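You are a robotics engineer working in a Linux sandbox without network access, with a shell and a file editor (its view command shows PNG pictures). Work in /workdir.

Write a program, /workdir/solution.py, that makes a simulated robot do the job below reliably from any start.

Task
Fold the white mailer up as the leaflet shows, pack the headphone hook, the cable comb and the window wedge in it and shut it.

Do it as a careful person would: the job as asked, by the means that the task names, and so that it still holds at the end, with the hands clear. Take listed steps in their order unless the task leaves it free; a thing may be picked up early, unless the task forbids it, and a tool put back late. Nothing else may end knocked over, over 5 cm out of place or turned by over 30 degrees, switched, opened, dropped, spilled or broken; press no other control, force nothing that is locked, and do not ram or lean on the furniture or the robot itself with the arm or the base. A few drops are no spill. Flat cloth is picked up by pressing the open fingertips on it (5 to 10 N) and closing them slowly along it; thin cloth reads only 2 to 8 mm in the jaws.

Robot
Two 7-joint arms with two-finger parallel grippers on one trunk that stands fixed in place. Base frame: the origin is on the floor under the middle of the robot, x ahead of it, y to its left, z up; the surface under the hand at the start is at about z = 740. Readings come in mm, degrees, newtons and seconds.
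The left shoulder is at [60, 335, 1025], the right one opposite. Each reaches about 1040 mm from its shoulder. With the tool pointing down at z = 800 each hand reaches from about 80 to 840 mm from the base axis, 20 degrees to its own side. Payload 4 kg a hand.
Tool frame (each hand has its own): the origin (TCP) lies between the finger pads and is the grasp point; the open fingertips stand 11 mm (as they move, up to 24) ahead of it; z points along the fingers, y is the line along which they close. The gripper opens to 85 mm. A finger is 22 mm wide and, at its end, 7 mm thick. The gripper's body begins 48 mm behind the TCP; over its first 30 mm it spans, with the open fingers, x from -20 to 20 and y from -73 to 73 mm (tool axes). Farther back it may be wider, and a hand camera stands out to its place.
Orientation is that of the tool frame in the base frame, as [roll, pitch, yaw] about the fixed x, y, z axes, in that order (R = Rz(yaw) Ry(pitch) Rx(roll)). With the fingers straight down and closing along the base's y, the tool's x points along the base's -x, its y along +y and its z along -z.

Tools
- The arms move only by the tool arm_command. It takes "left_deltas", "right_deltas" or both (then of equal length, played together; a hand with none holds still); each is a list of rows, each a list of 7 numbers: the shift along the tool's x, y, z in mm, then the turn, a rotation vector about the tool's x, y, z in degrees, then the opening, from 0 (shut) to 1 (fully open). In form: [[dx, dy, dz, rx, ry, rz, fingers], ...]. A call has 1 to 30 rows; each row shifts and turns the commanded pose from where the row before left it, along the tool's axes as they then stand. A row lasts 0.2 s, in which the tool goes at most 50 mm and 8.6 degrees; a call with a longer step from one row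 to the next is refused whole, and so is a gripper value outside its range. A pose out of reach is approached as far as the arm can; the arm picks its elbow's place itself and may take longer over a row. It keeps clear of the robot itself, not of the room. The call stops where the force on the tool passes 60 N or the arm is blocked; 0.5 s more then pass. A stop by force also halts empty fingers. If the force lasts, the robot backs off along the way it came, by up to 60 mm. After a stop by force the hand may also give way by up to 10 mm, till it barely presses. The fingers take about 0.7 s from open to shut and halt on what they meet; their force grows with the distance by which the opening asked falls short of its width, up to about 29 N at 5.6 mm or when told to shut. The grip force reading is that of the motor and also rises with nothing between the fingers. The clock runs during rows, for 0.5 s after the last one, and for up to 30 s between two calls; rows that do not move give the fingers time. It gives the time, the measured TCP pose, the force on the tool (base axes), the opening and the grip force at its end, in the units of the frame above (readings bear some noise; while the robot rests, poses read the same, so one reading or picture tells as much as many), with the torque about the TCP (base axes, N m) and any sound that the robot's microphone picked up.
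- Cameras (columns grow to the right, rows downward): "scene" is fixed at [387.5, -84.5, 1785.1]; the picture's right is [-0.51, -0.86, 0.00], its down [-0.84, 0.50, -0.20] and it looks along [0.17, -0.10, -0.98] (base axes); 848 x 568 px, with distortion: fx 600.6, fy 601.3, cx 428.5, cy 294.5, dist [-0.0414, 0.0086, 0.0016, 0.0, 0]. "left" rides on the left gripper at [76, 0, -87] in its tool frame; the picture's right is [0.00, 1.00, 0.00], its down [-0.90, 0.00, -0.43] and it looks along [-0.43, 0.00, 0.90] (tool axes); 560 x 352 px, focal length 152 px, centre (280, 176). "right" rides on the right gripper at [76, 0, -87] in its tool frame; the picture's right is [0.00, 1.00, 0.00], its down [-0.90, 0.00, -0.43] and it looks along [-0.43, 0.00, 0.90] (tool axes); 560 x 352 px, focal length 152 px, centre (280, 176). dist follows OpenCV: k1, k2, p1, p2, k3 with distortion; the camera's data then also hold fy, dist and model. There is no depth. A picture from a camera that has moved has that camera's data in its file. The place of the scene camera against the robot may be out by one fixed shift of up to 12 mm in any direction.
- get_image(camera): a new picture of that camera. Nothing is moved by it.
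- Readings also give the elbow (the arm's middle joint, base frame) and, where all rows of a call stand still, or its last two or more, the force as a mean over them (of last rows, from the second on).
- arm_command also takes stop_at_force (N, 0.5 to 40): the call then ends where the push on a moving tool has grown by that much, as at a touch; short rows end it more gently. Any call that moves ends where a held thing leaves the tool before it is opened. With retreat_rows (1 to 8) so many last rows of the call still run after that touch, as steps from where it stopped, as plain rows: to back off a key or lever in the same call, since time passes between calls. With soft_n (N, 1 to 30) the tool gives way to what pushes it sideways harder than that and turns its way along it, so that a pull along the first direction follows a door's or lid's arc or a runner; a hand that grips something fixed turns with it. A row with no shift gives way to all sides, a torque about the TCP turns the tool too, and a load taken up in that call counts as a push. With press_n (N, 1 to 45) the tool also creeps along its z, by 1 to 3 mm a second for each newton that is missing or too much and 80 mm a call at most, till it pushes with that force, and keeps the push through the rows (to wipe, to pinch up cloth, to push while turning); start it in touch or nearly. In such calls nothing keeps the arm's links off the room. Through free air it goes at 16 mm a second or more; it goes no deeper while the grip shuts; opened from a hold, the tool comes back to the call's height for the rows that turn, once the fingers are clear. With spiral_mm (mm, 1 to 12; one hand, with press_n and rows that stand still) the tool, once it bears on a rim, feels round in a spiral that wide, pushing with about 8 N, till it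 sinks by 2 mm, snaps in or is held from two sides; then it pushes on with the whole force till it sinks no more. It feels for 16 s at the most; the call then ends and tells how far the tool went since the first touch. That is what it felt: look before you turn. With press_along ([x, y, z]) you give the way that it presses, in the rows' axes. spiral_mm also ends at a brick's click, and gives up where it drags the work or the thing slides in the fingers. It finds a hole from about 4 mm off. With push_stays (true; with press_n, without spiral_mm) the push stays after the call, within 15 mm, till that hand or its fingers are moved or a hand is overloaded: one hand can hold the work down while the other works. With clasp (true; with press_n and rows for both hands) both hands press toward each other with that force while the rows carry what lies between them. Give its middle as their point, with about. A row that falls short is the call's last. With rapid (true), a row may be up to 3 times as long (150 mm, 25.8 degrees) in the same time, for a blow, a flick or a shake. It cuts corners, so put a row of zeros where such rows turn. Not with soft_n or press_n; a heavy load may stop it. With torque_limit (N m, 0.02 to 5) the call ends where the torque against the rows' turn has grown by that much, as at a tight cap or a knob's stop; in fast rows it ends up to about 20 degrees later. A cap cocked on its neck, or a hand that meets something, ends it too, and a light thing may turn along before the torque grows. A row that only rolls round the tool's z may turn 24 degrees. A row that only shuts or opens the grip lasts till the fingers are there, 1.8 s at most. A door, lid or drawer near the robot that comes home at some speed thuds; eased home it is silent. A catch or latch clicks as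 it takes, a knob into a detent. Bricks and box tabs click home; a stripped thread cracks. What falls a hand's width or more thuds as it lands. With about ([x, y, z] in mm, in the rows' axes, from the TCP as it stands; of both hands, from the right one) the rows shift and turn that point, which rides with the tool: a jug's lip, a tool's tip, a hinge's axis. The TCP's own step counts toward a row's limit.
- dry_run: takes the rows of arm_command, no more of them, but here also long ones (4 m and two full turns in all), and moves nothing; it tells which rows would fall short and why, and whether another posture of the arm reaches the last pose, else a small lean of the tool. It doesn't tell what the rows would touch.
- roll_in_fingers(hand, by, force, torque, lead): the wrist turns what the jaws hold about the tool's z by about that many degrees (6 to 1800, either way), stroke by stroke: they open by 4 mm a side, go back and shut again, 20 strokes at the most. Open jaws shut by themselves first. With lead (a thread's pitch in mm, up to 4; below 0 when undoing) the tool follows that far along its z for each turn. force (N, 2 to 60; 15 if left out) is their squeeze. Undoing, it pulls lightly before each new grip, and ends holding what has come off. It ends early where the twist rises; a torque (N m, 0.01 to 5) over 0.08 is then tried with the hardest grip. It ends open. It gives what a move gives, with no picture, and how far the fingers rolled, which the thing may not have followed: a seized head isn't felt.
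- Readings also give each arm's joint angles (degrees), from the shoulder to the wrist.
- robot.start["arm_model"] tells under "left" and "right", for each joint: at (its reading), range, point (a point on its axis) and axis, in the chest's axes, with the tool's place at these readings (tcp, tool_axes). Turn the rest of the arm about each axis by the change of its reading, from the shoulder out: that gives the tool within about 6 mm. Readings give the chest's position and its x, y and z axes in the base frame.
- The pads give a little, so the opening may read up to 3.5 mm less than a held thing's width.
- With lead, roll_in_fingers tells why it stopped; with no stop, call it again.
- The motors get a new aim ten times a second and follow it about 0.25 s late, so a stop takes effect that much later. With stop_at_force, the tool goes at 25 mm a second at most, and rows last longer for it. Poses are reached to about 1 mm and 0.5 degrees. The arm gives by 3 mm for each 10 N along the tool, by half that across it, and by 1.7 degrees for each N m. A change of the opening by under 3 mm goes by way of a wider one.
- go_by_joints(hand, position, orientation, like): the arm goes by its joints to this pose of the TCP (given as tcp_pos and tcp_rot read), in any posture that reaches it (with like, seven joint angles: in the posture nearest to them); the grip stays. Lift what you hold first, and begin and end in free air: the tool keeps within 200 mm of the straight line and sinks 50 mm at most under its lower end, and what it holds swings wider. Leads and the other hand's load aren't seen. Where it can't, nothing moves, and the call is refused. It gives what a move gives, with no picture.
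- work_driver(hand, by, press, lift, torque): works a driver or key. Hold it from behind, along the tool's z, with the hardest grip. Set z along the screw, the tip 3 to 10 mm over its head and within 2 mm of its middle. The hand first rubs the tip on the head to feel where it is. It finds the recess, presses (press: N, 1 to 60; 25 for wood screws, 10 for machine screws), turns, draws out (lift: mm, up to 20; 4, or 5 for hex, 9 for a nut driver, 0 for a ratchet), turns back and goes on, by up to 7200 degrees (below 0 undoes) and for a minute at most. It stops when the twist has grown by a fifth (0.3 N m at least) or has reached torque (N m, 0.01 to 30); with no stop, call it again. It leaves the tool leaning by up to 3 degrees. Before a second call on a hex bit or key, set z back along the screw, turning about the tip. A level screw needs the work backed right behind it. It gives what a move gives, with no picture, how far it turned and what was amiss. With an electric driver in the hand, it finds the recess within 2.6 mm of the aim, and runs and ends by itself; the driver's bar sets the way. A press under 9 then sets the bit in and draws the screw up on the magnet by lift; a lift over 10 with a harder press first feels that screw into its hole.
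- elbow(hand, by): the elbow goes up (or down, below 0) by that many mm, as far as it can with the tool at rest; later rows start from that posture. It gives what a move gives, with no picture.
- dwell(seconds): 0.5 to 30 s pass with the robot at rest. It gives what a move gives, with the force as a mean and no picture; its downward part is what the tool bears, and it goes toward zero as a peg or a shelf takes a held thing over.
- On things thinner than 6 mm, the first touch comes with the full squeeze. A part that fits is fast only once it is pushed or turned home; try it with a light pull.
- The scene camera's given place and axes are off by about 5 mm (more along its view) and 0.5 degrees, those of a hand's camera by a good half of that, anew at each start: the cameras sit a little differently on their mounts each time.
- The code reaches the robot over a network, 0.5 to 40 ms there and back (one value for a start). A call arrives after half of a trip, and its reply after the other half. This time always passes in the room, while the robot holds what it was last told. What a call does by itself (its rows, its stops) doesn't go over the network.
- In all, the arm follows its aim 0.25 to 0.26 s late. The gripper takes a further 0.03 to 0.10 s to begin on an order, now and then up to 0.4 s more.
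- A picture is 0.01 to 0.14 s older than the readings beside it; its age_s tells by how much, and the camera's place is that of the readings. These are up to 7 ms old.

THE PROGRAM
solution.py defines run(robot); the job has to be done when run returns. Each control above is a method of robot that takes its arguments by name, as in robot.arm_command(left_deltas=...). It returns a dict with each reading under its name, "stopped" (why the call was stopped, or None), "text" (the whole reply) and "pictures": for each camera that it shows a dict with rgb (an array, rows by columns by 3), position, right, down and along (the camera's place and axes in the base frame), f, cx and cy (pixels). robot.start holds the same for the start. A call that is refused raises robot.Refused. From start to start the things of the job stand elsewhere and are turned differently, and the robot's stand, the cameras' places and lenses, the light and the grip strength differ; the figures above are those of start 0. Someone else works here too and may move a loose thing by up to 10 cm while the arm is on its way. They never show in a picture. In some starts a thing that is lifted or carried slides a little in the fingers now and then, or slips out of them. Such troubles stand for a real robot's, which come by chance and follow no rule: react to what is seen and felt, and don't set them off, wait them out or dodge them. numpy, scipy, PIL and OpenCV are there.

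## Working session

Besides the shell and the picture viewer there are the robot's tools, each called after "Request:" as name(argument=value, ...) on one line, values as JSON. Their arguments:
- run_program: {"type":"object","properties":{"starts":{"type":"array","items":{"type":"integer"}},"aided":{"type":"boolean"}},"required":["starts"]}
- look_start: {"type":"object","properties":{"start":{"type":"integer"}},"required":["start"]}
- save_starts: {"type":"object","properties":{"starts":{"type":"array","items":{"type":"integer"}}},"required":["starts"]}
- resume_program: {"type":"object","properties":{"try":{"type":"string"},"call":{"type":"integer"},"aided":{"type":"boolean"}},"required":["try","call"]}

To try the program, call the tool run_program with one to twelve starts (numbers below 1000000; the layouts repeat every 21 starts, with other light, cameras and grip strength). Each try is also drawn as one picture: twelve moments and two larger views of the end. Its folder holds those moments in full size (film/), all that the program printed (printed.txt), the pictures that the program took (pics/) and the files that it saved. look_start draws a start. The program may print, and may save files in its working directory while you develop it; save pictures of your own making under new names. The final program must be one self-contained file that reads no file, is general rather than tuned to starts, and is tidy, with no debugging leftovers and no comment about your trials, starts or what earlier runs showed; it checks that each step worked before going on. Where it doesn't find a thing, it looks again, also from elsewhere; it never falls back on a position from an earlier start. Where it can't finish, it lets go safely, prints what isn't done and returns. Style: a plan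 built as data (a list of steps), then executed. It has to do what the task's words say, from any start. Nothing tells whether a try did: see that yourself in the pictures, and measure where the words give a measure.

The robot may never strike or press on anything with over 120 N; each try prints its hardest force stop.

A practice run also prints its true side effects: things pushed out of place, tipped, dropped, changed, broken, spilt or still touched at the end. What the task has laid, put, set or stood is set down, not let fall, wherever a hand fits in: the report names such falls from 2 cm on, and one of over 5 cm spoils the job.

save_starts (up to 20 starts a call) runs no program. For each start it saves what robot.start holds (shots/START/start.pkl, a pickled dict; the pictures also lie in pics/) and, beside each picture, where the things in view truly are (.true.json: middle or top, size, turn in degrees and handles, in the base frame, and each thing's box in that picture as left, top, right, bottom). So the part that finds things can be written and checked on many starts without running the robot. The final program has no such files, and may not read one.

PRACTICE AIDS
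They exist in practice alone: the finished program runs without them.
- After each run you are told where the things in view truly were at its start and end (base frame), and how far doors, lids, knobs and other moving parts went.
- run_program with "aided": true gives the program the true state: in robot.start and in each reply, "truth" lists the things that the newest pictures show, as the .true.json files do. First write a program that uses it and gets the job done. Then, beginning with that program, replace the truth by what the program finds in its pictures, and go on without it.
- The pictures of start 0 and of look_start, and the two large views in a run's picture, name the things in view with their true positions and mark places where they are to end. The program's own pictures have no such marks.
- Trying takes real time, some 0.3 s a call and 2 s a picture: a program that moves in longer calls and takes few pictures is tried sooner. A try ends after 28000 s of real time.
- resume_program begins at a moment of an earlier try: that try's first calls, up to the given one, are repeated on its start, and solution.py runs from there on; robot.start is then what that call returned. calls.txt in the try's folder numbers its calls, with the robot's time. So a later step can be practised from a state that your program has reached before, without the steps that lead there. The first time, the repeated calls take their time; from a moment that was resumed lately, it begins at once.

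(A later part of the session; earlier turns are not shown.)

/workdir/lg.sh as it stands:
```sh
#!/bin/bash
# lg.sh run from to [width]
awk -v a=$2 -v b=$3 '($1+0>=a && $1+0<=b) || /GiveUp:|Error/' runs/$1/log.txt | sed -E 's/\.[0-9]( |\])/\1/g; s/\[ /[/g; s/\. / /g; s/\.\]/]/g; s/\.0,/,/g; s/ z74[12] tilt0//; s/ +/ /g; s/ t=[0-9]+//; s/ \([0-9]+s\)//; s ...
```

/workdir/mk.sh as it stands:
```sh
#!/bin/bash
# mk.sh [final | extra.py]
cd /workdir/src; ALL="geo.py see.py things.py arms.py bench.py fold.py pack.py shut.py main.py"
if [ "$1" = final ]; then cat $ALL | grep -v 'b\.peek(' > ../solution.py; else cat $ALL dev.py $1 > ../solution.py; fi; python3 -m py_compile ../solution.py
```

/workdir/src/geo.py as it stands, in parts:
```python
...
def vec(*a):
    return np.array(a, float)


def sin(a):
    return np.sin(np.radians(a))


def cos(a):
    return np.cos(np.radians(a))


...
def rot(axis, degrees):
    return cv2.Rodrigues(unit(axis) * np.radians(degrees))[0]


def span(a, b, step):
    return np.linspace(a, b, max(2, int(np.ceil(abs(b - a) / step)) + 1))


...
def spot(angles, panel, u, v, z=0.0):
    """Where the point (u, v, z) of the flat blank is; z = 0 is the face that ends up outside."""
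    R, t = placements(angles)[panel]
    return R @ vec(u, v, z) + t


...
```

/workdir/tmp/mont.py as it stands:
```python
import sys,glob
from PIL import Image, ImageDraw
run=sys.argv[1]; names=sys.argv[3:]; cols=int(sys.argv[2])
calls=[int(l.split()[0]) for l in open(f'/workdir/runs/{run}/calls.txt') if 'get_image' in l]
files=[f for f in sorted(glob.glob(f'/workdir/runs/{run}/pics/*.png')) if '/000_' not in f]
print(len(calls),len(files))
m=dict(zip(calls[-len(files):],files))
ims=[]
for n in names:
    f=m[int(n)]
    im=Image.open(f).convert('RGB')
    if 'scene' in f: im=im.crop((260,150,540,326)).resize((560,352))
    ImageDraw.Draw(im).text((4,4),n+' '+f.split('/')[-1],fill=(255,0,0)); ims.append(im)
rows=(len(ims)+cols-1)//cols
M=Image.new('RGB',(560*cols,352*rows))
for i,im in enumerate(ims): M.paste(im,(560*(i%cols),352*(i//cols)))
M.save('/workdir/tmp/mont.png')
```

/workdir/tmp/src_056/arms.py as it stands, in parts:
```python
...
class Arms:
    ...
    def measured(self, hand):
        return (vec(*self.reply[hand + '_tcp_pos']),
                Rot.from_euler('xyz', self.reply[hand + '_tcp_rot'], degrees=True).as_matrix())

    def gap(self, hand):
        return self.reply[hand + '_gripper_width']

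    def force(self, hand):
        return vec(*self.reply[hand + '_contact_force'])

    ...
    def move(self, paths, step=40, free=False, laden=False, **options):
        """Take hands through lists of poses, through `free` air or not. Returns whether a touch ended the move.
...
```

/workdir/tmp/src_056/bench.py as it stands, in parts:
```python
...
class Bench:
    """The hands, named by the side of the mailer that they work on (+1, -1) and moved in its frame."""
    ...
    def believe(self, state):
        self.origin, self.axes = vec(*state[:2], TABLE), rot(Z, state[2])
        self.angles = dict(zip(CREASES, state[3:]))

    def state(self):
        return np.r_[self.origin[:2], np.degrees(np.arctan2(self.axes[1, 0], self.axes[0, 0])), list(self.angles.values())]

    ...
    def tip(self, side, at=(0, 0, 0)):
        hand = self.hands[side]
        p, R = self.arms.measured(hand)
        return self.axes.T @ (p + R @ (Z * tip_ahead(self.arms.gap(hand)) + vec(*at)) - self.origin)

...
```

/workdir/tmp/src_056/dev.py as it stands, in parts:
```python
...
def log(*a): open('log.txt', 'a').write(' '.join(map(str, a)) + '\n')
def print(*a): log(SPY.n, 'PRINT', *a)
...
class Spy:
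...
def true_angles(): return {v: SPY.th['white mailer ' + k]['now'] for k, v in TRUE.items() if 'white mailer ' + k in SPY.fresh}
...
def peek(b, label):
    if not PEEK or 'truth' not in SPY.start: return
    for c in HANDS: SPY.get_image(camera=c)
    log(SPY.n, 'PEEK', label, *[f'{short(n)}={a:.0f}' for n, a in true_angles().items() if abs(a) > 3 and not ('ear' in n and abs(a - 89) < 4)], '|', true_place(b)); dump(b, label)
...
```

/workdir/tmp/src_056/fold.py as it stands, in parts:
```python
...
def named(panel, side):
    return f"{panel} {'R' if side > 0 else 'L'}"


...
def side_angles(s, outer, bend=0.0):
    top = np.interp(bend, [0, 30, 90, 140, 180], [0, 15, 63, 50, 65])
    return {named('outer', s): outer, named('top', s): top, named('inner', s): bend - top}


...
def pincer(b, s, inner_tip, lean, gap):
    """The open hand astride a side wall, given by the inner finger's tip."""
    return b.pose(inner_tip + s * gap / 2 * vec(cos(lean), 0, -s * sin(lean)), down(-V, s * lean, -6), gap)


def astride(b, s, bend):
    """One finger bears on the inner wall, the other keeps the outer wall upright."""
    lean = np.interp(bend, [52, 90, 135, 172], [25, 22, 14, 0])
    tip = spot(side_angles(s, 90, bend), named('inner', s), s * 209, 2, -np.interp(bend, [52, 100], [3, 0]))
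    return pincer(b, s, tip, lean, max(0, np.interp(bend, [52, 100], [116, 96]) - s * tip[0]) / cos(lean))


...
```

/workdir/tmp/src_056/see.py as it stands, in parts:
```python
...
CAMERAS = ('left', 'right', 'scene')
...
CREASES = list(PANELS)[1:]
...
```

View /workdir/tmp/mont.png

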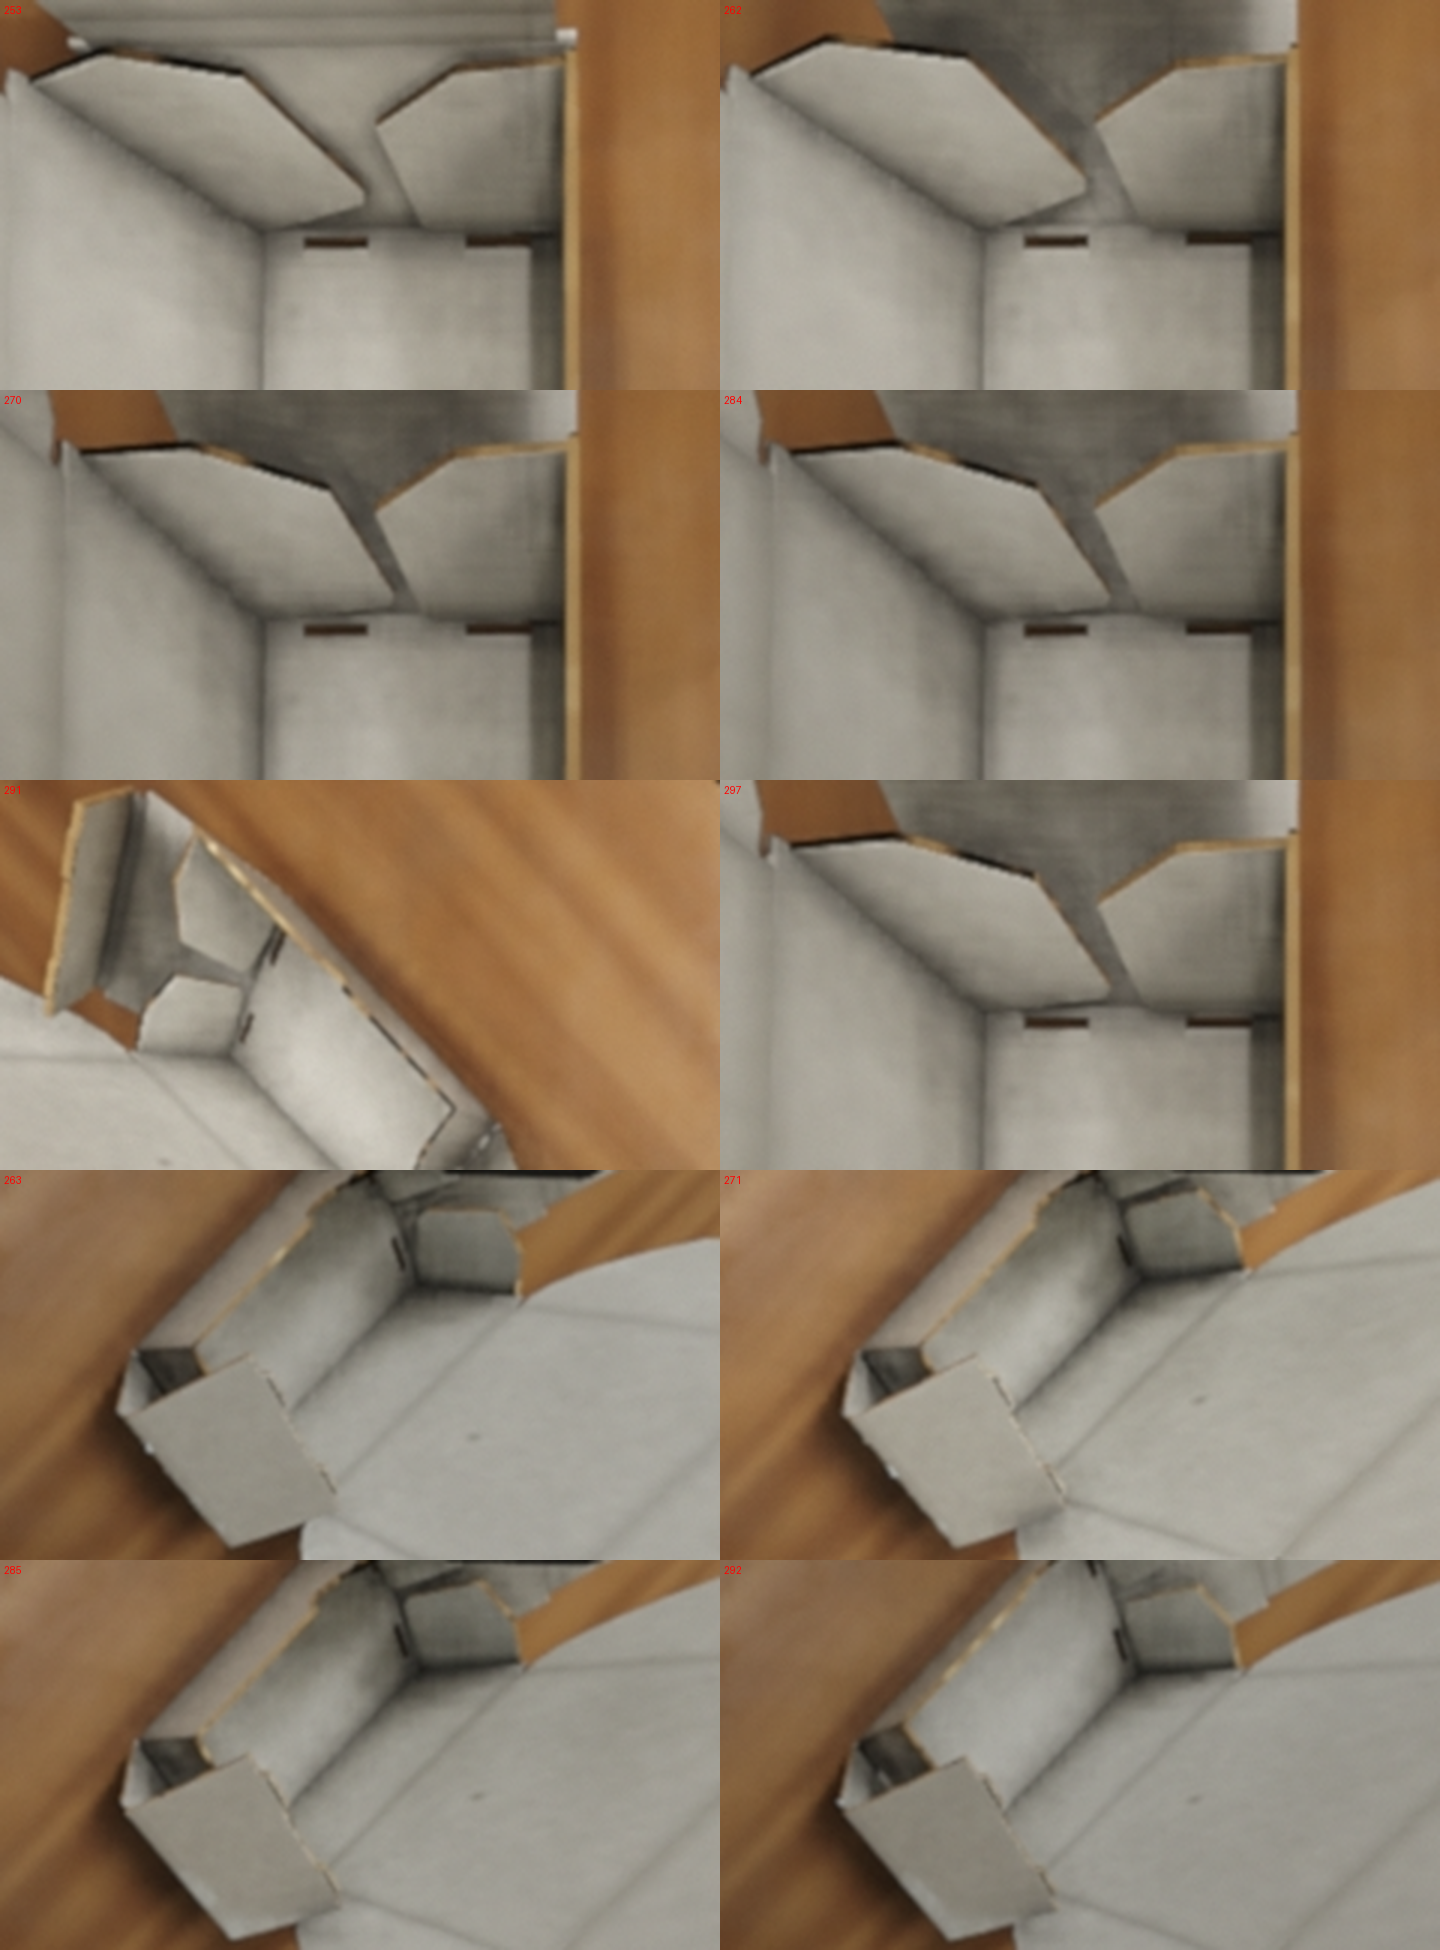

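```bash
cd /workdir; for r in runs/049_* runs/052_*; do echo $r; grep -E "LOOK (leave_inner)|PEEK (half down|squeezed)" $r/log.txt | cut -c1-110 | head -4; done
```

```text
runs/049_start21
257 PEEK half down F=89 B=73 oL=42 beR=94 oR=90 tR=45 iR=88 wR=11 | err[-1.4  0.8  0.8] z741 tilt0
263 LOOK leave_inner B=75 oR=49? tR=59? iR=25? wR=11? oL=41 | [564.6  -9.7 -90.3] q0.56 err[ 0.6 -0.7  0.7] z7
279 PEEK half down F=89 B=86 oL=42 oR=86 tR=56 iR=84 wR=11 | err[-0.6 -0.5 -0.4] z742 tilt0
284 PEEK squeezed F=89 B=86 oL=42 oR=90 tR=61 iR=119 wR=11 | err[ 0.4 -0.5  0.6] z742 tilt0
runs/049_start22
307 PEEK half down F=90 B=73 oL=42 oR=90 tR=45 iR=90 wR=13 | err[-0.4  0.1  0.4] z741 tilt0
313 LOOK leave_inner B=75 feR=85/89 oR=49 tR=59? iR=25? wR=13? oL=43 | [589.6  15.7 -89.6] q0.44 err[-0.4 -0.3
329 PEEK half down F=90 B=86 oL=42 oR=87 tR=54 iR=85 wR=11 | err[-0.2 -0.6  0.3] z741 tilt0
334 PEEK squeezed F=90 B=86 oL=42 oR=90 tR=58 iR=121 wR=11 | err[-0.2  0.4  0.3] z742 tilt0
runs/049_start23
267 PEEK half down F=90 B=73 oL=42 oR=89 tR=42 iR=93 | err[ 0.4  0.2 -0.1] z741 tilt0
273 LOOK leave_inner B=74 oR=48? tR=59? iR=27/52 wR=11? oL=42 | [564.  -10.  -91.3] q0.55 err[ 0.  -0.  -0.3] 
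289 PEEK half down F=90 B=87 oL=42 oR=86 tR=51 iR=90 wR=11 | err[-0.5  0.2 -0.3] z741 tilt0
294 PEEK squeezed F=90 oL=42 oR=90 tR=59 iR=120 wR=11 | err[-0.5  0.2 -0.3] z742 tilt0
runs/049_start24
254 PEEK half down F=90 B=74 oL=44 beR=93 oR=90 tR=45 iR=91 wR=11 | err[0.  0.7 0.8] z741 tilt0
260 LOOK leave_inner B=75 oR=48? tR=59? iR=26? wR=11? oL=45 | [565.5  -8.3 -90.5] q0.46 err[-0.5  0.7  0.5] z7
276 PEEK half down F=90 B=87 oL=44 oR=86 tR=53 iR=86 wR=11 | err[-0.4  0.5  0.4] z741 tilt0
281 PEEK squeezed F=90 B=87 oL=44 oR=90 tR=59 iR=121 wR=11 | err[-0.4  1.5  0.4] z742 tilt0
runs/049_start27
251 PEEK half down F=90 B=72 oL=41 oR=89 tR=42 iR=98 wR=12 | err[ 0.5  0.4 -0.4] z741 tilt0
257 LOOK leave_inner B=74 oR=48? tR=59? iR=26/54 wR=12? oL=41 | [563.  -10.8 -91.6] q0.54 err[ 1.   0.2 -0.6] 
273 PEEK half down F=90 B=87 oL=41 oR=89 tR=51 iR=88 wR=12 | err[-0.   1.   0.3] z741 tilt0
278 PEEK squeezed F=90 B=87 oL=41 oR=90 tR=59 iR=121 wR=12 | err[-0.   0.   0.3] z742 tilt0
runs/049_start29
382 PEEK half down F=89 B=73 oL=42 beR=94 oR=90 tR=44 iR=90 wR=12 | err[ 0.6 -0.3  0.8] z741 tilt0
388 LOOK leave_inner B=75 oR=49? tR=59? iR=23/51 wR=12? oL=42 | [562.4   7.5 -90.4] q0.52 err[ 0.4 -0.5  0.6] 
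404 PEEK half down F=89 B=86 oL=41 oR=85 tR=50 iR=86 wR=11 | err[-0.1 -1.2 -0.5] z742 tilt0
409 PEEK squeezed F=90 oL=41 oR=90 tR=58 iR=122 wR=11 | err[ 0.9 -0.2  0.5] z742 tilt0
runs/052_start28
290 PEEK half down F=90 B=73 oL=42 oR=89 tR=43 iR=94 wR=11 | err[0.3 0.4 0.1] z742 tilt0
296 LOOK leave_inner B=75 oR=48? tR=59? iR=28/54 wR=11? oL=43 | [562.9   1.5 -91.2] q0.53 err[-0.1 -0.5 -0.2] 
312 PEEK half down F=90 B=82 oL=42 oR=87 tR=52 iR=88 wR=11 | err[-0.1 -0.3 -0.2] z742 tilt0
317 PEEK squeezed F=90 B=82 oL=42 oR=90 tR=58 iR=121 wR=11 | err[-0.1  0.7 -0.2] z742 tilt0
runs/052_start32
270 PEEK half down F=90 B=72 oL=44 beR=94 oR=90 tR=42 iR=91 wR=13 | err[ 1.3 -0.5 -0.1] z741 tilt0
276 LOOK leave_inner B=73 oR=48? tR=59? iR=26? wR=13? oL=44 | [563.3 -10.  -90.2] q0.50 err[ 0.3 -0.  -0.2] z7
292 PEEK half down F=90 B=87 oL=44 oR=86 tR=53 iR=86 wR=11 | err[ 0.4 -0.2 -0.2] z741 tilt0
297 PEEK squeezed F=90 oL=44 oR=90 tR=58 iR=121 wR=11 | err[ 0.4 -0.2 -0.2] z742 tilt0
runs/052_start33
269 PEEK half down F=90 B=72 oL=42 oR=90 tR=43 iR=91 | err[0.8 0.1 0.3] z741 tilt0
275 LOOK leave_inner B=75 oR=48? tR=59? iR=26? wR=11? oL=42 | [567.   -3.8 -91. ] q0.62 err[-0.   0.2  0. ] z7
291 PEEK half down F=90 B=87 oL=42 oR=87 tR=52 iR=87 wR=11 | err[-0.1 -0.  -0.1] z741 tilt0
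296 PEEK squeezed F=90 oL=42 oR=90 tR=59 iR=120 wR=11 | err[-0.1 -0.  -0.1] z742 tilt0
runs/052_start35
270 PEEK half down F=90 B=74 oL=44 beR=94 oR=90 tR=46 iR=90 wR=11 | err[0.4 0.4 0.4] z741 tilt0
276 LOOK leave_inner B=75 oR=48? tR=59? iR=27/51 wR=10? oL=44 | [564.2 -11.3 -91. ] q0.51 err[ 0.2 -0.3  0. ] 
292 PEEK half down F=90 B=87 oL=44 oR=86 tR=54 iR=86 wR=11 | err[0.2 0.3 0.1] z742 tilt0
297 PEEK squeezed F=90 oL=44 oR=90 tR=59 iR=120 wR=11 | err[ 0.2 -0.7  0.1] z742 tilt0
runs/052_start36
271 PEEK half down F=90 B=73 oL=44 oR=90 tR=45 iR=90 wR=13 | err[-0.   0.8  1. ] z741 tilt0
277 LOOK leave_inner B=75 oR=48? tR=59? iR=25/52 wR=12? oL=45 | [565.4  -9.4 -91.3] q0.51 err[ 0.4 -0.4  0.7] 
293 PEEK half down F=90 B=86 oL=44 oR=87 tR=52 iR=88 wR=11 | err[ 0.1 -0.9 -0.3] z742 tilt0
298 PEEK squeezed F=90 oL=44 oR=90 tR=58 iR=121 wR=11 | err[ 0.1  0.1 -0.3] z742 tilt0
runs/052_start37
269 PEEK half down F=90 B=73 oL=44 oR=89 tR=46 iR=90 | err[1.2 0.  0.2] z741 tilt0
275 LOOK leave_inner B=74 oR=49? tR=59? iR=25? wR=12? oL=45 | [564.1  12.4 -91.3] q0.45 err[ 0.1 -0.6 -0.3] z7
291 PEEK half down F=90 B=86 oL=44 oR=86 tR=54 iR=86 wR=11 | err[-0.2 -1.1 -0.4] z742 tilt0
296 PEEK squeezed F=90 oL=44 oR=90 tR=59 iR=120 wR=11 | err[ 0.8 -1.1  0.6] z742 tilt0
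```

```bash
cd /workdir; cat tmp/mklatch.py; ./lg.sh 053_start101 240 290 170
```

```text
import sys,pickle,glob,subprocess
r,n,body=sys.argv[1],int(sys.argv[2]),open(sys.argv[3]).read()
f=[x for x in sorted(glob.glob(f'/workdir/runs/{r}/look*.pkl')) if int(x[-7:-4])<=n][-1]
m,st=pickle.load(open(f,'rb'))['fit']
open('/workdir/tmp/extra.py','w').write(f"""
def run(robot):
    global SPY
    SPY = Spy(robot); b = SPY.b = Bench(SPY); SPY.n = {n}
    b.believe(np.array({st.tolist()})); b.eyes.mounts = {{k: np.array(v) for k, v in { {k:v.tolist() for k,v in m.items()} }.items()}}
    try: trial(b)
    except Exception: log(SPY.n, 'Error', traceback.format_exc()[-900:])
"""+body)
subprocess.run(['/workdir/mk.sh','/workdir/tmp/extra.py']); print(f)
240 LOOK raise_side B=73 oR=90 tR=7 iR=7 wR=12 oL=43 | [562 -9 -91] q0.49
241 bend_inner |+ [56 0 99] e[-39 -1 -7] F[0 0 1] g0
242 bend_inner |+ [85 0 88] e[25 1 -16] F[0 0 0] g66
243 bend_inner |+ [74 2 33] e[-13 -0 -48] F[-0 0 3] g40
244 close_side |+ [75 2 32] e[-1 0 2] F[-1 -0 2] g40 |- [-41 -56 25] e[0 0 4] F[-1 -0 9] g3
245 leave_inner |+ [120 -1 108] e[44 -2 67] F[-0 0 0] g80
246 leave_inner |+ [215 -75 170] e[94 -78 73] F[-0 -1 0] g0
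249 LOOK leave_inner B=74 oR=48 tR=59 iR=25 wR=12 oL=42 | [562 -10 -91] q0.55
250 reach_behind |+ [189 143 205] e[-13 219 27] F[0 -1 0] g0
251 reach_behind |+ [60 163 163] e[-129 18 -41] F[-0 -0 0 ] g0
252 right_back_w |+ [60 63 194] e[-1 -97 32] F[-0 0 0] g0
253 right_back_w |+ [198 78 201] e[140 13 4] F[-0 -0 0] g0
254 right_back_w |+ [214 -75 169] e[3 -157 -26] F[-0 0 0 ] g0
257 LOOK right_back_wall B=88 oR=48 tR=58 iR=25 wR=11 oL=42 | [562 -9 -91] q0.55
258 roll_side |+ [161 1 100] e[-48 80 -84] F[0 0 0] g80
259 roll_side |+ [131 0 61] e[-29 0 -40] F[0 0 0] g80
260 roll_side |+ [70 -0 53] e[-65 -1 3] F[1 1 -0] g56
261 roll_side |+ [76 2 31] e[5 1 -18] F[1 0 0] g40
262 latch_side |+ [81 2 11] e[-0 0 -17] F[-1 0 0] g30
263 latch_side |+ [86 2 11] e[5 0 0] F[0 0 -0] g16
264 latch_side |+ [89 2 11] e[3 0 0] F[-1 -2 0] g9
265 latch_side |+ [90 41 24] e[-0 29 8] F[-2 -1 0] g13
266 latch_side |+ [90 41 13] e[-0 0 -8 ] F[-2 0 3] g9
267 latch_side |+ [90 41 13] e[-0 0 1] F[2 -7 25] g9
268 latch_side |+ [90 42 13] e[1 0 8] F[4 -9 34] g9
269 latch_side |+ [90 42 11] e[3 0 10] F[5 -10 42 ] g10 heard: click, click
270 latch_side |+ [87 41 10] e[1 0 13] F[3 -9 40 ] g30
271 latch_side |+ [94 32 20] e[7 -9 23] F[-0 -0 -0] g30
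272 release_side |+ [92 -7 86] e[-1 -40 65] F[0 0 0] g34
273 release_fron |- [-74 -57 92] e[-31 0 70] F[0 0 -0] g36
274 stand_back |+ [214 -74 171] e[126 -58 89 ] F[0 -0 -1] g0 |- [-214 -76 170] e[-136 -22 80] F[0 0 -0] g0
277 LOOK close_side B=88 oR=89 wR=11 oL=42 | [561 -12 -92] q0.63
277 STEP roll the left wall in
278 hold_side |+ [91 -18 109] e[-128 56 -60] F[0 1 -1 ] g34 |- [-214 -75 169] e[2 1 -0] F[0 -1 0] g0
279 hold_side |+ [90 -9 76] e[-0 10 -33] F[-0 1 0] g34
280 hold_side |+ [90 -0 35] e[0 9 -40] F[-0 -1 -0] g34
281 hold_side |+ [90 29 31] e[0 29 -3] F[-0 -0 0] g10
284 LOOK hold_side B=87 wR=11 oL=41 | [584 -13 -92] q0.64
285 raise_side |- [-271 0 58] e[-70 105 -120] F[0 0 -0] g0
286 raise_side |- [-202 2 31] e[70 2 -26 ] F[0 -0 0 ] g0
287 raise_side |- [-87 -1 115] e[115 -1 82] F[-0 0 0] g0
290 LOOK raise_side B=86 wR=11 oL=90 tL=7 iL=7 | [584 -13 -92] q0.56
```

```bash
cd /workdir
cat > tmp/x1.py <<'E'

def true_bench(robot, n):
    global SPY
    SPY = Spy(robot); b = SPY.b = Bench(SPY); SPY.n = n
    for c in CAMERAS: SPY.get_image(camera=c)
    m = SPY.th['white mailer']; t = true_angles()
    b.believe(np.r_[m['centre'][:2], m['yaw'], [t.get(k, 0) for k in CREASES]])
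    log('TRUE', m, t)
    return b
def run(robot):
    b = true_bench(robot, 279)
    try:
        for s in (1, -1):
            h = b.hands[s]; log(h, b.tip(s), b.force(s), b.arms.gap(h), (b.axes.T @ b.arms.measured(h)[1]).round(3).tolist())
        log(robot.start['text'])
    except Exception: log(SPY.n, 'Error', traceback.format_exc()[-900:])
E
./mk.sh /workdir/tmp/x1.py
```

```text
(no output)
```

Request:
resume_program(try="056_start211", call=279, aided=true)

```text
start 211: the program ran to its end; ended at 394 s after 3 calls; force stops 0; side effects: od mailer front is still touched; od mailer right side is still touched; od mailer right roll is still touched; od mailer right inner is still touched; picture: runs/057_start211/film.png
truly, at the start (base frame, mm): white mailer middle [551.0, 77.0, 741.0], turned -78.0 degrees; headphone hook middle [447.0, -199.0, 748.0], turned 17.0 degrees; white mailer inside top [555.0, 78.0, 743.0], turned -78.0 degrees; cable comb middle [655.0, 297.0, 748.0], turned -34.0 degrees; window wedge middle [651.0, -187.0, 748.0], turned 119.0 degrees; white mailer left outer wall middle [525.0, 200.0, 741.0], turned to -0.0 degrees (shut 90.0, open 0.0); white mailer left wall top middle [518.0, 234.0, 741.0], turned to 0.0 degrees (shut 90.0, open 0.0); white mailer left front ear middle [443.0, 172.0, 741.0], turned to -0.0 degrees (shut 90.0, open 0.0); white mailer left inner wall middle [511.0, 267.0, 741.0], turned to 0.0 degrees (shut 90.0, open 0.0); white mailer left back ear middle [612.0, 208.0, 741.0], turned to 0.0 degrees (shut 90.0, open 0.0); white mailer right inner wall middle [592.0, -113.0, 741.0], turned to 0.0 degrees (shut 90.0, open 0.0); white mailer right wall top middle [585.0,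 -79.0, 741.0], turned to 0.0 degrees (shut 90.0, open 0.0); white mailer right front ear middle [491.0, -53.0, 741.0], turned to -0.0 degrees (shut 90.0, open 0.0); white mailer front wall middle [466.0, 59.0, 741.0], turned to 0.0 degrees (shut 90.0, open 0.0); white mailer right outer wall middle [578.0, -45.0, 741.0], turned to -0.0 degrees (shut 90.0, open 0.0); white mailer back wall middle [638.0, 96.0, 741.0], turned to -0.0 degrees (shut 90.0, open 0.0)
truly, at the end (base frame, mm): white mailer middle [564.0, 15.0, 741.0], turned -91.0 degrees; headphone hook middle [554.0, -389.0, 748.0], turned 0.0 degrees; white mailer inside top [568.0, 15.0, 743.0], turned -91.0 degrees; cable comb middle [678.0, 391.0, 748.0], turned 179.0 degrees; window wedge middle [670.0, -397.0, 748.0], turned -170.0 degrees; white mailer right inner wall middle [563.0, -60.0, 799.0], turned to 119.4 degrees (shut 90.0, open 0.0); white mailer right wall top middle [563.0, -88.0, 807.0], turned to 0.5 degrees (shut 90.0, open 0.0); white mailer right outer wall middle [563.0, -83.0, 773.0], turned to 81.5 degrees (shut 90.0, open 0.0); white mailer right front ear middle [531.0, -67.0, 771.0], turned to 107.5 degrees (shut 90.0, open 0.0); white mailer left front ear middle [535.0, 105.0, 771.0], turned to 90.5 degrees (shut 90.0, open 0.0); white mailer front wall middle [508.0, 15.0, 773.0], turned to 91.2 degrees (shut 90.0, open 0.0); white mailer right lid wing middle [616.0, -91.0, 860.0], turned to 11.2 degrees (shut 90.0, open 0.0); white mailer left outer wall middle [566.0, 131.0, 764.0], turned to 44.1 degrees (shut 90.0, open 0.0); white mailer left back ear middle [598.0, 105.0, 772.0], turned to 88.8 degrees (shut 90.0, open 0.0); white mailer back wall middle [621.0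, 14.0, 773.0], turned to 88.8 degrees (shut 90.0, open 0.0); white mailer left wall top middle [566.0, 156.0, 788.0], turned to 1.2 degrees (shut 90.0, open 0.0)
truly, parts that move: white mailer left outer wall turns from 90 (shut) to 0 (open) degrees: -0 at the start, -0.1 to 90.4 on the way, 44.1 at the end; white mailer left wall top turns from 90 (shut) to 0 (open) degrees: 0 at the start, -1.3 to 7.3 on the way, 1.2 at the end; white mailer left front ear turns from 90 (shut) to 0 (open) degrees: -0 at the start, -4.7 to 161.8 on the way, 90.5 at the end; white mailer left inner wall turns from 90 (shut) to 0 (open) degrees: 0 at the start, 0 to 6.4 on the way, 1.3 at the end; white mailer left back ear turns from 90 (shut) to 0 (open) degrees: 0 at the start, -29.4 to 156.6 on the way, 88.8 at the end; white mailer right inner wall turns from 90 (shut) to 0 (open) degrees: 0 at the start, 0 to 121.6 on the way, 119.4 at the end; white mailer right wall top turns from 90 (shut) to 0 (open) degrees: 0 at the start, -3.9 to 39.5 on the way, 0.5 at the end; white mailer right front ear turns from 90 (shut) to 0 (open) degrees: -0 at the start, -4.7 to 160.1 on the way, 107.5 at the end
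```

```bash
cd /workdir; cp tmp/solution_056.py tmp/keep.py; cat runs/057_start211/log.txt | cut -c1-900; ls runs/057_start211/pics runs/057_start211/film
```

```text
TRUE {'name': 'white mailer', 'centre': [564.0, 15.0, 741.0], 'size': [186.0, 113.0, 3.0], 'yaw': -91.0, 'tilt': 0, 'foot_top_z': [740.0, 743.0]} {'front': 91.2, 'back': 88.8, 'front ear L': 90.5, 'back ear L': 88.8, 'outer L': 44.1, 'top L': 1.2, 'front ear R': 107.5, 'back ear R': 100.9, 'outer R': 81.5, 'top R': 0.5, 'inner R': 119.4, 'wing R': 11.2}
right [74.8  3.3 40.5] [-14.3  -3.6  29.6] 57.4 [[-0.007, -0.998, -0.055], [-0.991, -0.001, 0.136], [-0.136, 0.055, -0.989]]
left [-40.1 -55.7  25.6] [-1.8  4.3  8.3] 3.6 [[0.891, -0.003, 0.454], [0.002, -1.0, -0.01], [0.454, 0.009, -0.891]]
time_s: 393.8
left_tcp_pos: [509.4, 67.1, 787.3]
left_tcp_rot: [179.4, -27.0, -90.9]
left_contact_force: [4.3, 1.7, 8.3]
left_mean force: [4.95, 0.65, 8.31]
left_torque: [-0.78, 0.69, 0.04]
left_gripper_width: 3.6
left_grasp_force: 35.2
left_joint angles: [-4.6, 49.7, -30.9, 100.5, -6.8, 27.9, 81.6]
left_elbow: [376.2, 359.5, 1299.2]
right_tcp_pos: [563.3, -60.9, 800.0]
right_tcp_rot: [176.8, 7.8, 178.6]
right_contact_force: [-3.3, 14.4, 29.6]
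right_mean force: [-3.11, 14.42, 29.69]
right_torque: [0.94, 0.04, 0.05]
right_gripper_width: 57.4
right_grasp_force: 39.6
right_joint angles: [5.1, 53.4, -42.6, 87.2, 48.0, 49.5, 114.7]
right_elbow: [395.4, -304.9, 1277.5]
right joints allow a turn about the tool's z of: [360.0, -70.0]
chest position: [-0.6, 0.3, 1024.8]
chest axes: [[1.0, 0.0, 0.0006], [0.0, 1.0, -0.0003], [-0.0006, 0.0003, 1.0]]
runs/057_start211/film:
00_0s.png
01_21s.png
02_43s.png
03_62s.png
04_89s.png
05_115s.png
06_146s.png
07_188s.png
08_238s.png
09_281s.png
10_348s.png
11_394s.png

runs/057_start211/pics:
321_left.json
321_left.png
322_right.json
322_right.png
323_scene.json
323_scene.png
```

```bash
cd /workdir; python3 - <<'E'
from PIL import Image
d='runs/057_start211/'
a=Image.open(d+'pics/321_left.png').convert('RGB').crop((100,0,420,200)).resize((960,600),Image.LANCZOS)
b=Image.open(d+'pics/322_right.png').convert('RGB').crop((120,100,440,300)).resize((960,600),Image.LANCZOS)
c=Image.open(d+'pics/323_scene.png').convert('RGB').crop((300,180,540,330)).resize((960,600),Image.LANCZOS)
e=Image.open(d+'film/11_394s.png').convert('RGB'); print(e.size); e.thumbnail((960,600))
M=Image.new('RGB',(1920,1200)); M.paste(a,(0,0)); M.paste(b,(960,0)); M.paste(c,(0,600)); M.paste(e,(960,600)); M.save('tmp/mont.png')
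E
```

```text
(640, 400)
```

View /workdir/tmp/mont.png

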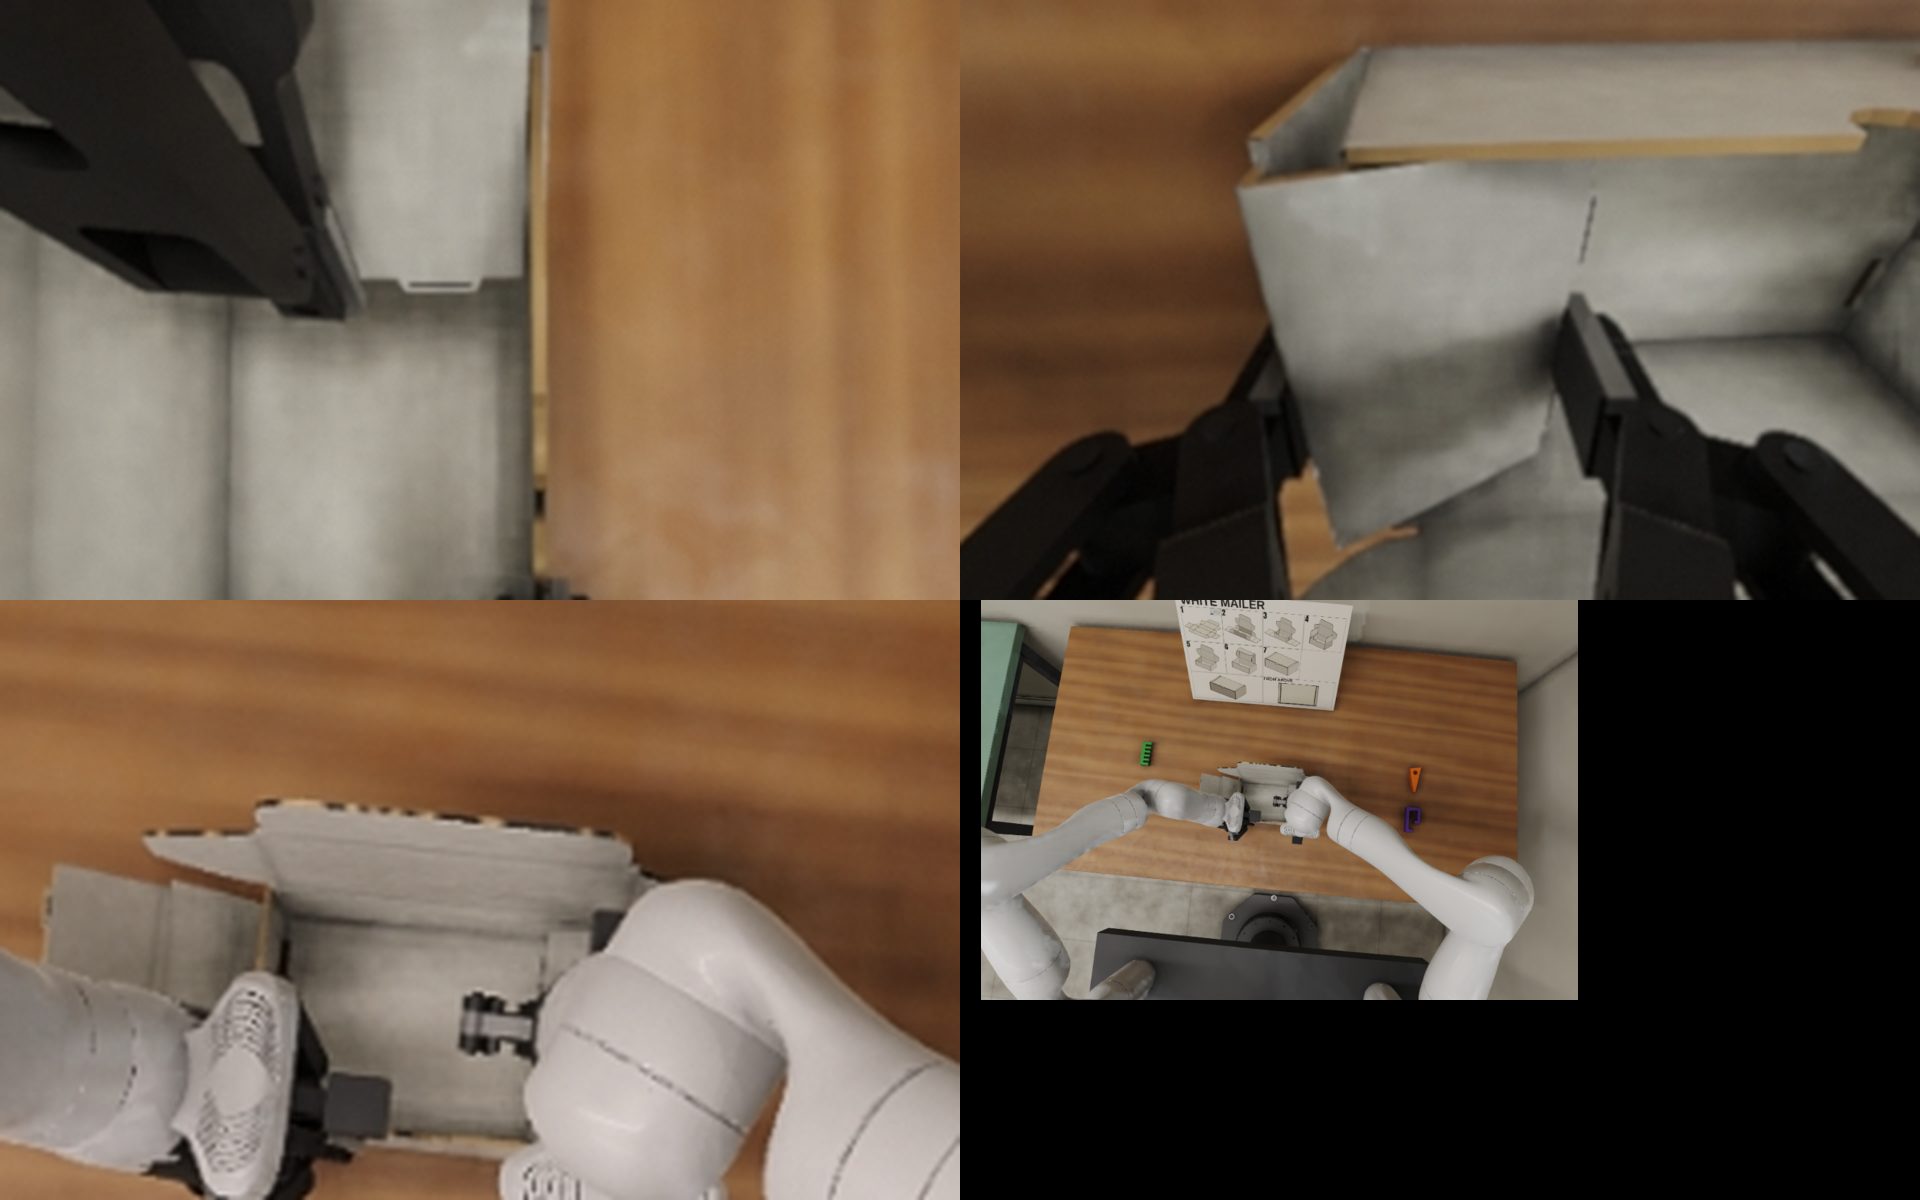

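```bash
cd /workdir
cat > tmp/tb.py <<'E'

def true_bench(robot, n):
    global SPY
    SPY = Spy(robot); b = SPY.b = Bench(SPY); SPY.n = n
    for c in CAMERAS: SPY.get_image(camera=c)
    m = SPY.th['white mailer']; t = true_angles()
    b.believe(np.r_[m['centre'][:2], m['yaw'], [t.get(k, 0) for k in CREASES]])
    log('TRUE', m['centre'], m['yaw'], t)
    return b
E
cat tmp/tb.py > tmp/x2.py; cat >> tmp/x2.py <<'E'
def run(robot):
    b = true_bench(robot, 273); s = 1
    def pushing(outer):
        lean, gap = np.interp(outer, [45, 90], [55, 20]), np.interp(outer, [45, 90], [80, 56])
        tip = spot(side_angles(s, outer), named('outer', s), s * 135, 0, -1)
        return pincer(b, s, tip - s * gap * vec(cos(lean), 0, -s * sin(lean)), lean, gap)
    try:
        p, R, gap = pushing(45); q, Q = b.arms.measured('right')
        turn = Rot.from_matrix(Q @ R.T).as_rotvec(degrees=True)
        log('hand off', b.axes.T @ (q - p - b.axes @ vec(60, 0, 40)), turn)
        b.axes = rot(Z, turn[2]) @ b.axes
        b.origin = b.origin + (q - pushing(45)[0] - b.axes @ vec(60, 0, 40)) * vec(1, 1, 0)
        log('believed', b.state()[:3])
        p, R, gap = pushing(45)
        b.move({s: [(p + b.axes @ vec(s * 30, 0, 0), R, gap)]}, free=True)
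        A = span(45, 90, 8)
        for part in (A[:3], A[3:5], A[5:]):
            b.move({s: [pushing(a) for a in part]}, step=15); b.peek(f'push {part[-1]:.0f}')
        for a in span(105, 140, 7):
            b.move({s: [astride(b, s, a)]}); b.peek(f'astride {a:.0f}')
        b.move({s: [astride(b, s, 146), astride(b, s, 152), pincer(b, s, vec(s * 67, 2, 11), 0, 29)]}, step=6); b.peek('low')
    except Exception: log(SPY.n, 'Error', traceback.format_exc()[-900:])
E
./mk.sh /workdir/tmp/x2.py
```

```text
(no output)
```

Request:
resume_program(try="056_start211", call=273, aided=true)

```text
start 211: the program ran to its end; ended at 397 s after 34 calls; force stops 0; side effects: od mailer front is still touched; od mailer right side is still touched; od mailer right roll is still touched; od mailer right inner is still touched; picture: runs/058_start211/film.png
truly, at the start (base frame, mm): white mailer middle [551.0, 77.0, 741.0], turned -78.0 degrees; headphone hook middle [447.0, -199.0, 748.0], turned 17.0 degrees; white mailer inside top [555.0, 78.0, 743.0], turned -78.0 degrees; cable comb middle [655.0, 297.0, 748.0], turned -34.0 degrees; window wedge middle [651.0, -187.0, 748.0], turned 119.0 degrees; white mailer left outer wall middle [525.0, 200.0, 741.0], turned to -0.0 degrees (shut 90.0, open 0.0); white mailer left wall top middle [518.0, 234.0, 741.0], turned to 0.0 degrees (shut 90.0, open 0.0); white mailer left front ear middle [443.0, 172.0, 741.0], turned to -0.0 degrees (shut 90.0, open 0.0); white mailer left inner wall middle [511.0, 267.0, 741.0], turned to 0.0 degrees (shut 90.0, open 0.0); white mailer left back ear middle [612.0, 208.0, 741.0], turned to 0.0 degrees (shut 90.0, open 0.0); white mailer right inner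 wall middle [592.0, -113.0, 741.0], turned to 0.0 degrees (shut 90.0, open 0.0); white mailer right wall top middle [585.0, -79.0, 741.0], turned to 0.0 degrees (shut 90.0, open 0.0); white mailer right front ear middle [491.0, -53.0, 741.0], turned to -0.0 degrees (shut 90.0, open 0.0); white mailer front wall middle [466.0, 59.0, 741.0], turned to 0.0 degrees (shut 90.0, open 0.0); white mailer right outer wall middle [578.0, -45.0, 741.0], turned to -0.0 degrees (shut 90.0, open 0.0); white mailer back wall middle [638.0, 96.0, 741.0], turned to -0.0 degrees (shut 90.0, open 0.0)
truly, at the end (base frame, mm): white mailer middle [564.0, 14.0, 741.0], turned -91.0 degrees; headphone hook middle [554.0, -389.0, 748.0], turned 0.0 degrees; white mailer inside top [568.0, 14.0, 743.0], turned -91.0 degrees; cable comb middle [678.0, 391.0, 748.0], turned 179.0 degrees; window wedge middle [670.0, -397.0, 748.0], turned -170.0 degrees; white mailer right inner wall middle [563.0, -59.0, 800.0], turned to 117.5 degrees (shut 90.0, open 0.0); white mailer right outer wall middle [562.0, -83.0, 773.0], turned to 82.6 degrees (shut 90.0, open 0.0); white mailer right wall top middle [562.0, -87.0, 807.0], turned to -0.9 degrees (shut 90.0, open 0.0); white mailer right front ear middle [531.0, -75.0, 772.0], turned to 89.7 degrees (shut 90.0, open 0.0); white mailer left front ear middle [534.0, 105.0, 772.0], turned to 90.5 degrees (shut 90.0, open 0.0); white mailer front wall middle [507.0, 16.0, 773.0], turned to 89.4 degrees (shut 90.0, open 0.0); white mailer right lid wing middle [609.0, -91.0, 859.0], turned to 11.2 degrees (shut 90.0, open 0.0); white mailer left outer wall middle [566.0, 130.0, 764.0], turned to 44.1 degrees (shut 90.0, open 0.0); white mailer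 back wall middle [619.0, 13.0, 773.0], turned to 92.0 degrees (shut 90.0, open 0.0); white mailer left back ear middle [596.0, 104.0, 771.0], turned to 88.8 degrees (shut 90.0, open 0.0); white mailer left wall top middle [567.0, 155.0, 788.0], turned to 1.2 degrees (shut 90.0, open 0.0)
truly, parts that move: white mailer left outer wall turns from 90 (shut) to 0 (open) degrees: -0 at the start, -0.1 to 90.4 on the way, 44.1 at the end; white mailer left wall top turns from 90 (shut) to 0 (open) degrees: 0 at the start, -1.3 to 7.3 on the way, 1.2 at the end; white mailer left front ear turns from 90 (shut) to 0 (open) degrees: -0 at the start, -4.7 to 161.8 on the way, 90.5 at the end; white mailer left inner wall turns from 90 (shut) to 0 (open) degrees: 0 at the start, 0 to 6.4 on the way, 1.3 at the end; white mailer left back ear turns from 90 (shut) to 0 (open) degrees: 0 at the start, -29.4 to 156.6 on the way, 88.8 at the end; white mailer right inner wall turns from 90 (shut) to 0 (open) degrees: 0 at the start, 0 to 119.6 on the way, 117.5 at the end; white mailer right wall top turns from 90 (shut) to 0 (open) degrees: 0 at the start, -5.4 to 39.5 on the way, -0.9 at the end; white mailer right front ear turns from 90 (shut) to 0 (open) degrees: -0 at the start, -4.7 to 160.1 on the way, 89.7 at the end
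```

```bash
cd /workdir; cat runs/058_start211/log.txt | cut -c1-400
```

```text
TRUE [563.0, 12.0, 742.0] -92.0 {'front': 89.3, 'front ear L': 90.5, 'back ear L': 88.8, 'outer L': 44.1, 'top L': 1.2, 'front ear R': 89.7, 'back ear R': 86.0, 'outer R': 50.6, 'top R': 30.1, 'inner R': 56.0, 'wing R': 11.2}
hand off [1.  0.9 0.2] [-0.  -0.2  0.1]
believed [563.6  10.9 -91.9]
277 run t=386 |+ [131.3 0.5 61.6] e[-30.3 0.6 -40.8] F[ 0.3 0.4 -0.4] g80
278 run t=388 |+ [89.4 -0.2 60.4] e[-41.9 -0.9 2.6] F[-0.2 -0.6 0.7] g72
280 PEEK push 60 F=89 oL=44 oR=63 tR=34 iR=64 wR=11 | err[ 0.6 -1.1  0.1] z742 tilt0
281 run t=389 |+ [82. 1.4 56.3] e[-10.1 1. -1.5] F[ 4.9 0.6 -0.7] g67
283 PEEK push 75 F=90 oL=44 oR=64 tR=18 iR=78 wR=11 | err[-0.4 -2.1 -0.9] z742 tilt1
284 run t=390 |+ [74.4 1.3 50.8] e[-8.2 1. -5. ] F[6.2 1.7 0.4] g62
286 PEEK push 90 F=90 oL=44 oR=72 tR=-5 iR=107 wR=11 | err[ 0.6 -4.1  0.1] z742 tilt0
287 run t=391 |+ [73.8 2.4 49.7] e[ 3.4 2.4 -4.2] F[ 6.6 -1.8 2.9] g61
289 PEEK astride 105 F=90 oL=44 oR=73 tR=-5 iR=107 wR=11 | err[ 0.6 -4.1 -0.9] z741 tilt0
290 run t=392 |+ [73.6 2.7 49.1] e[3.3 0.7 0. ] F[ 6.6 -2.3 7.8] g61
292 PEEK astride 112 F=90 oL=44 oR=73 tR=-5 iR=108 wR=11 | err[-0.4 -5.1 -0.9] z741 tilt0
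293 run t=393 |+ [73.3 2.7 47.3] e[2. 0.7 2.2] F[ 5.3 -3.5 10.5] g61
295 PEEK astride 119 F=90 oL=44 oR=73 tR=-4 iR=110 wR=11 | err[-0.4 -5.1 -0.9] z741 tilt0
296 run t=394 |+ [74.5 2.5 43.3] e[2.1 0.5 1.7] F[ 4.8 -3.7 7.9] g60
298 PEEK astride 126 F=90 oL=44 oR=72 tR=-4 iR=114 wR=11 | err[-0.4 -5.1 -0.9] z741 tilt0
299 run t=395 |+ [76.5 2.8 38.8] e[2.6 1. 0.5] F[ 2.7 -1.3 5.3] g59
301 PEEK astride 133 F=90 oL=44 oR=70 tR=-3 iR=120 wR=11 | err[-0.4 -5.1 -0.9] z741 tilt0
302 run t=396 |+ [75.5 3.1 38.4] e[-0.4 1.3 2.7] F[ 0.6 -2.6 6.6] g59
304 PEEK astride 140 F=90 oL=44 beR=95 oR=72 iR=119 wR=11 | err[-0.4 -5.1 -0.9] z741 tilt0
305 run t=397 |+ [69.7 2.7 34.2] e[-11. 0.8 0.7] F[-6. -4.7 26.5] g59
307 PEEK low F=89 B=92 oL=44 oR=83 iR=118 wR=11 | err[-0.4 -3.1 -0.9] z741 tilt0
```

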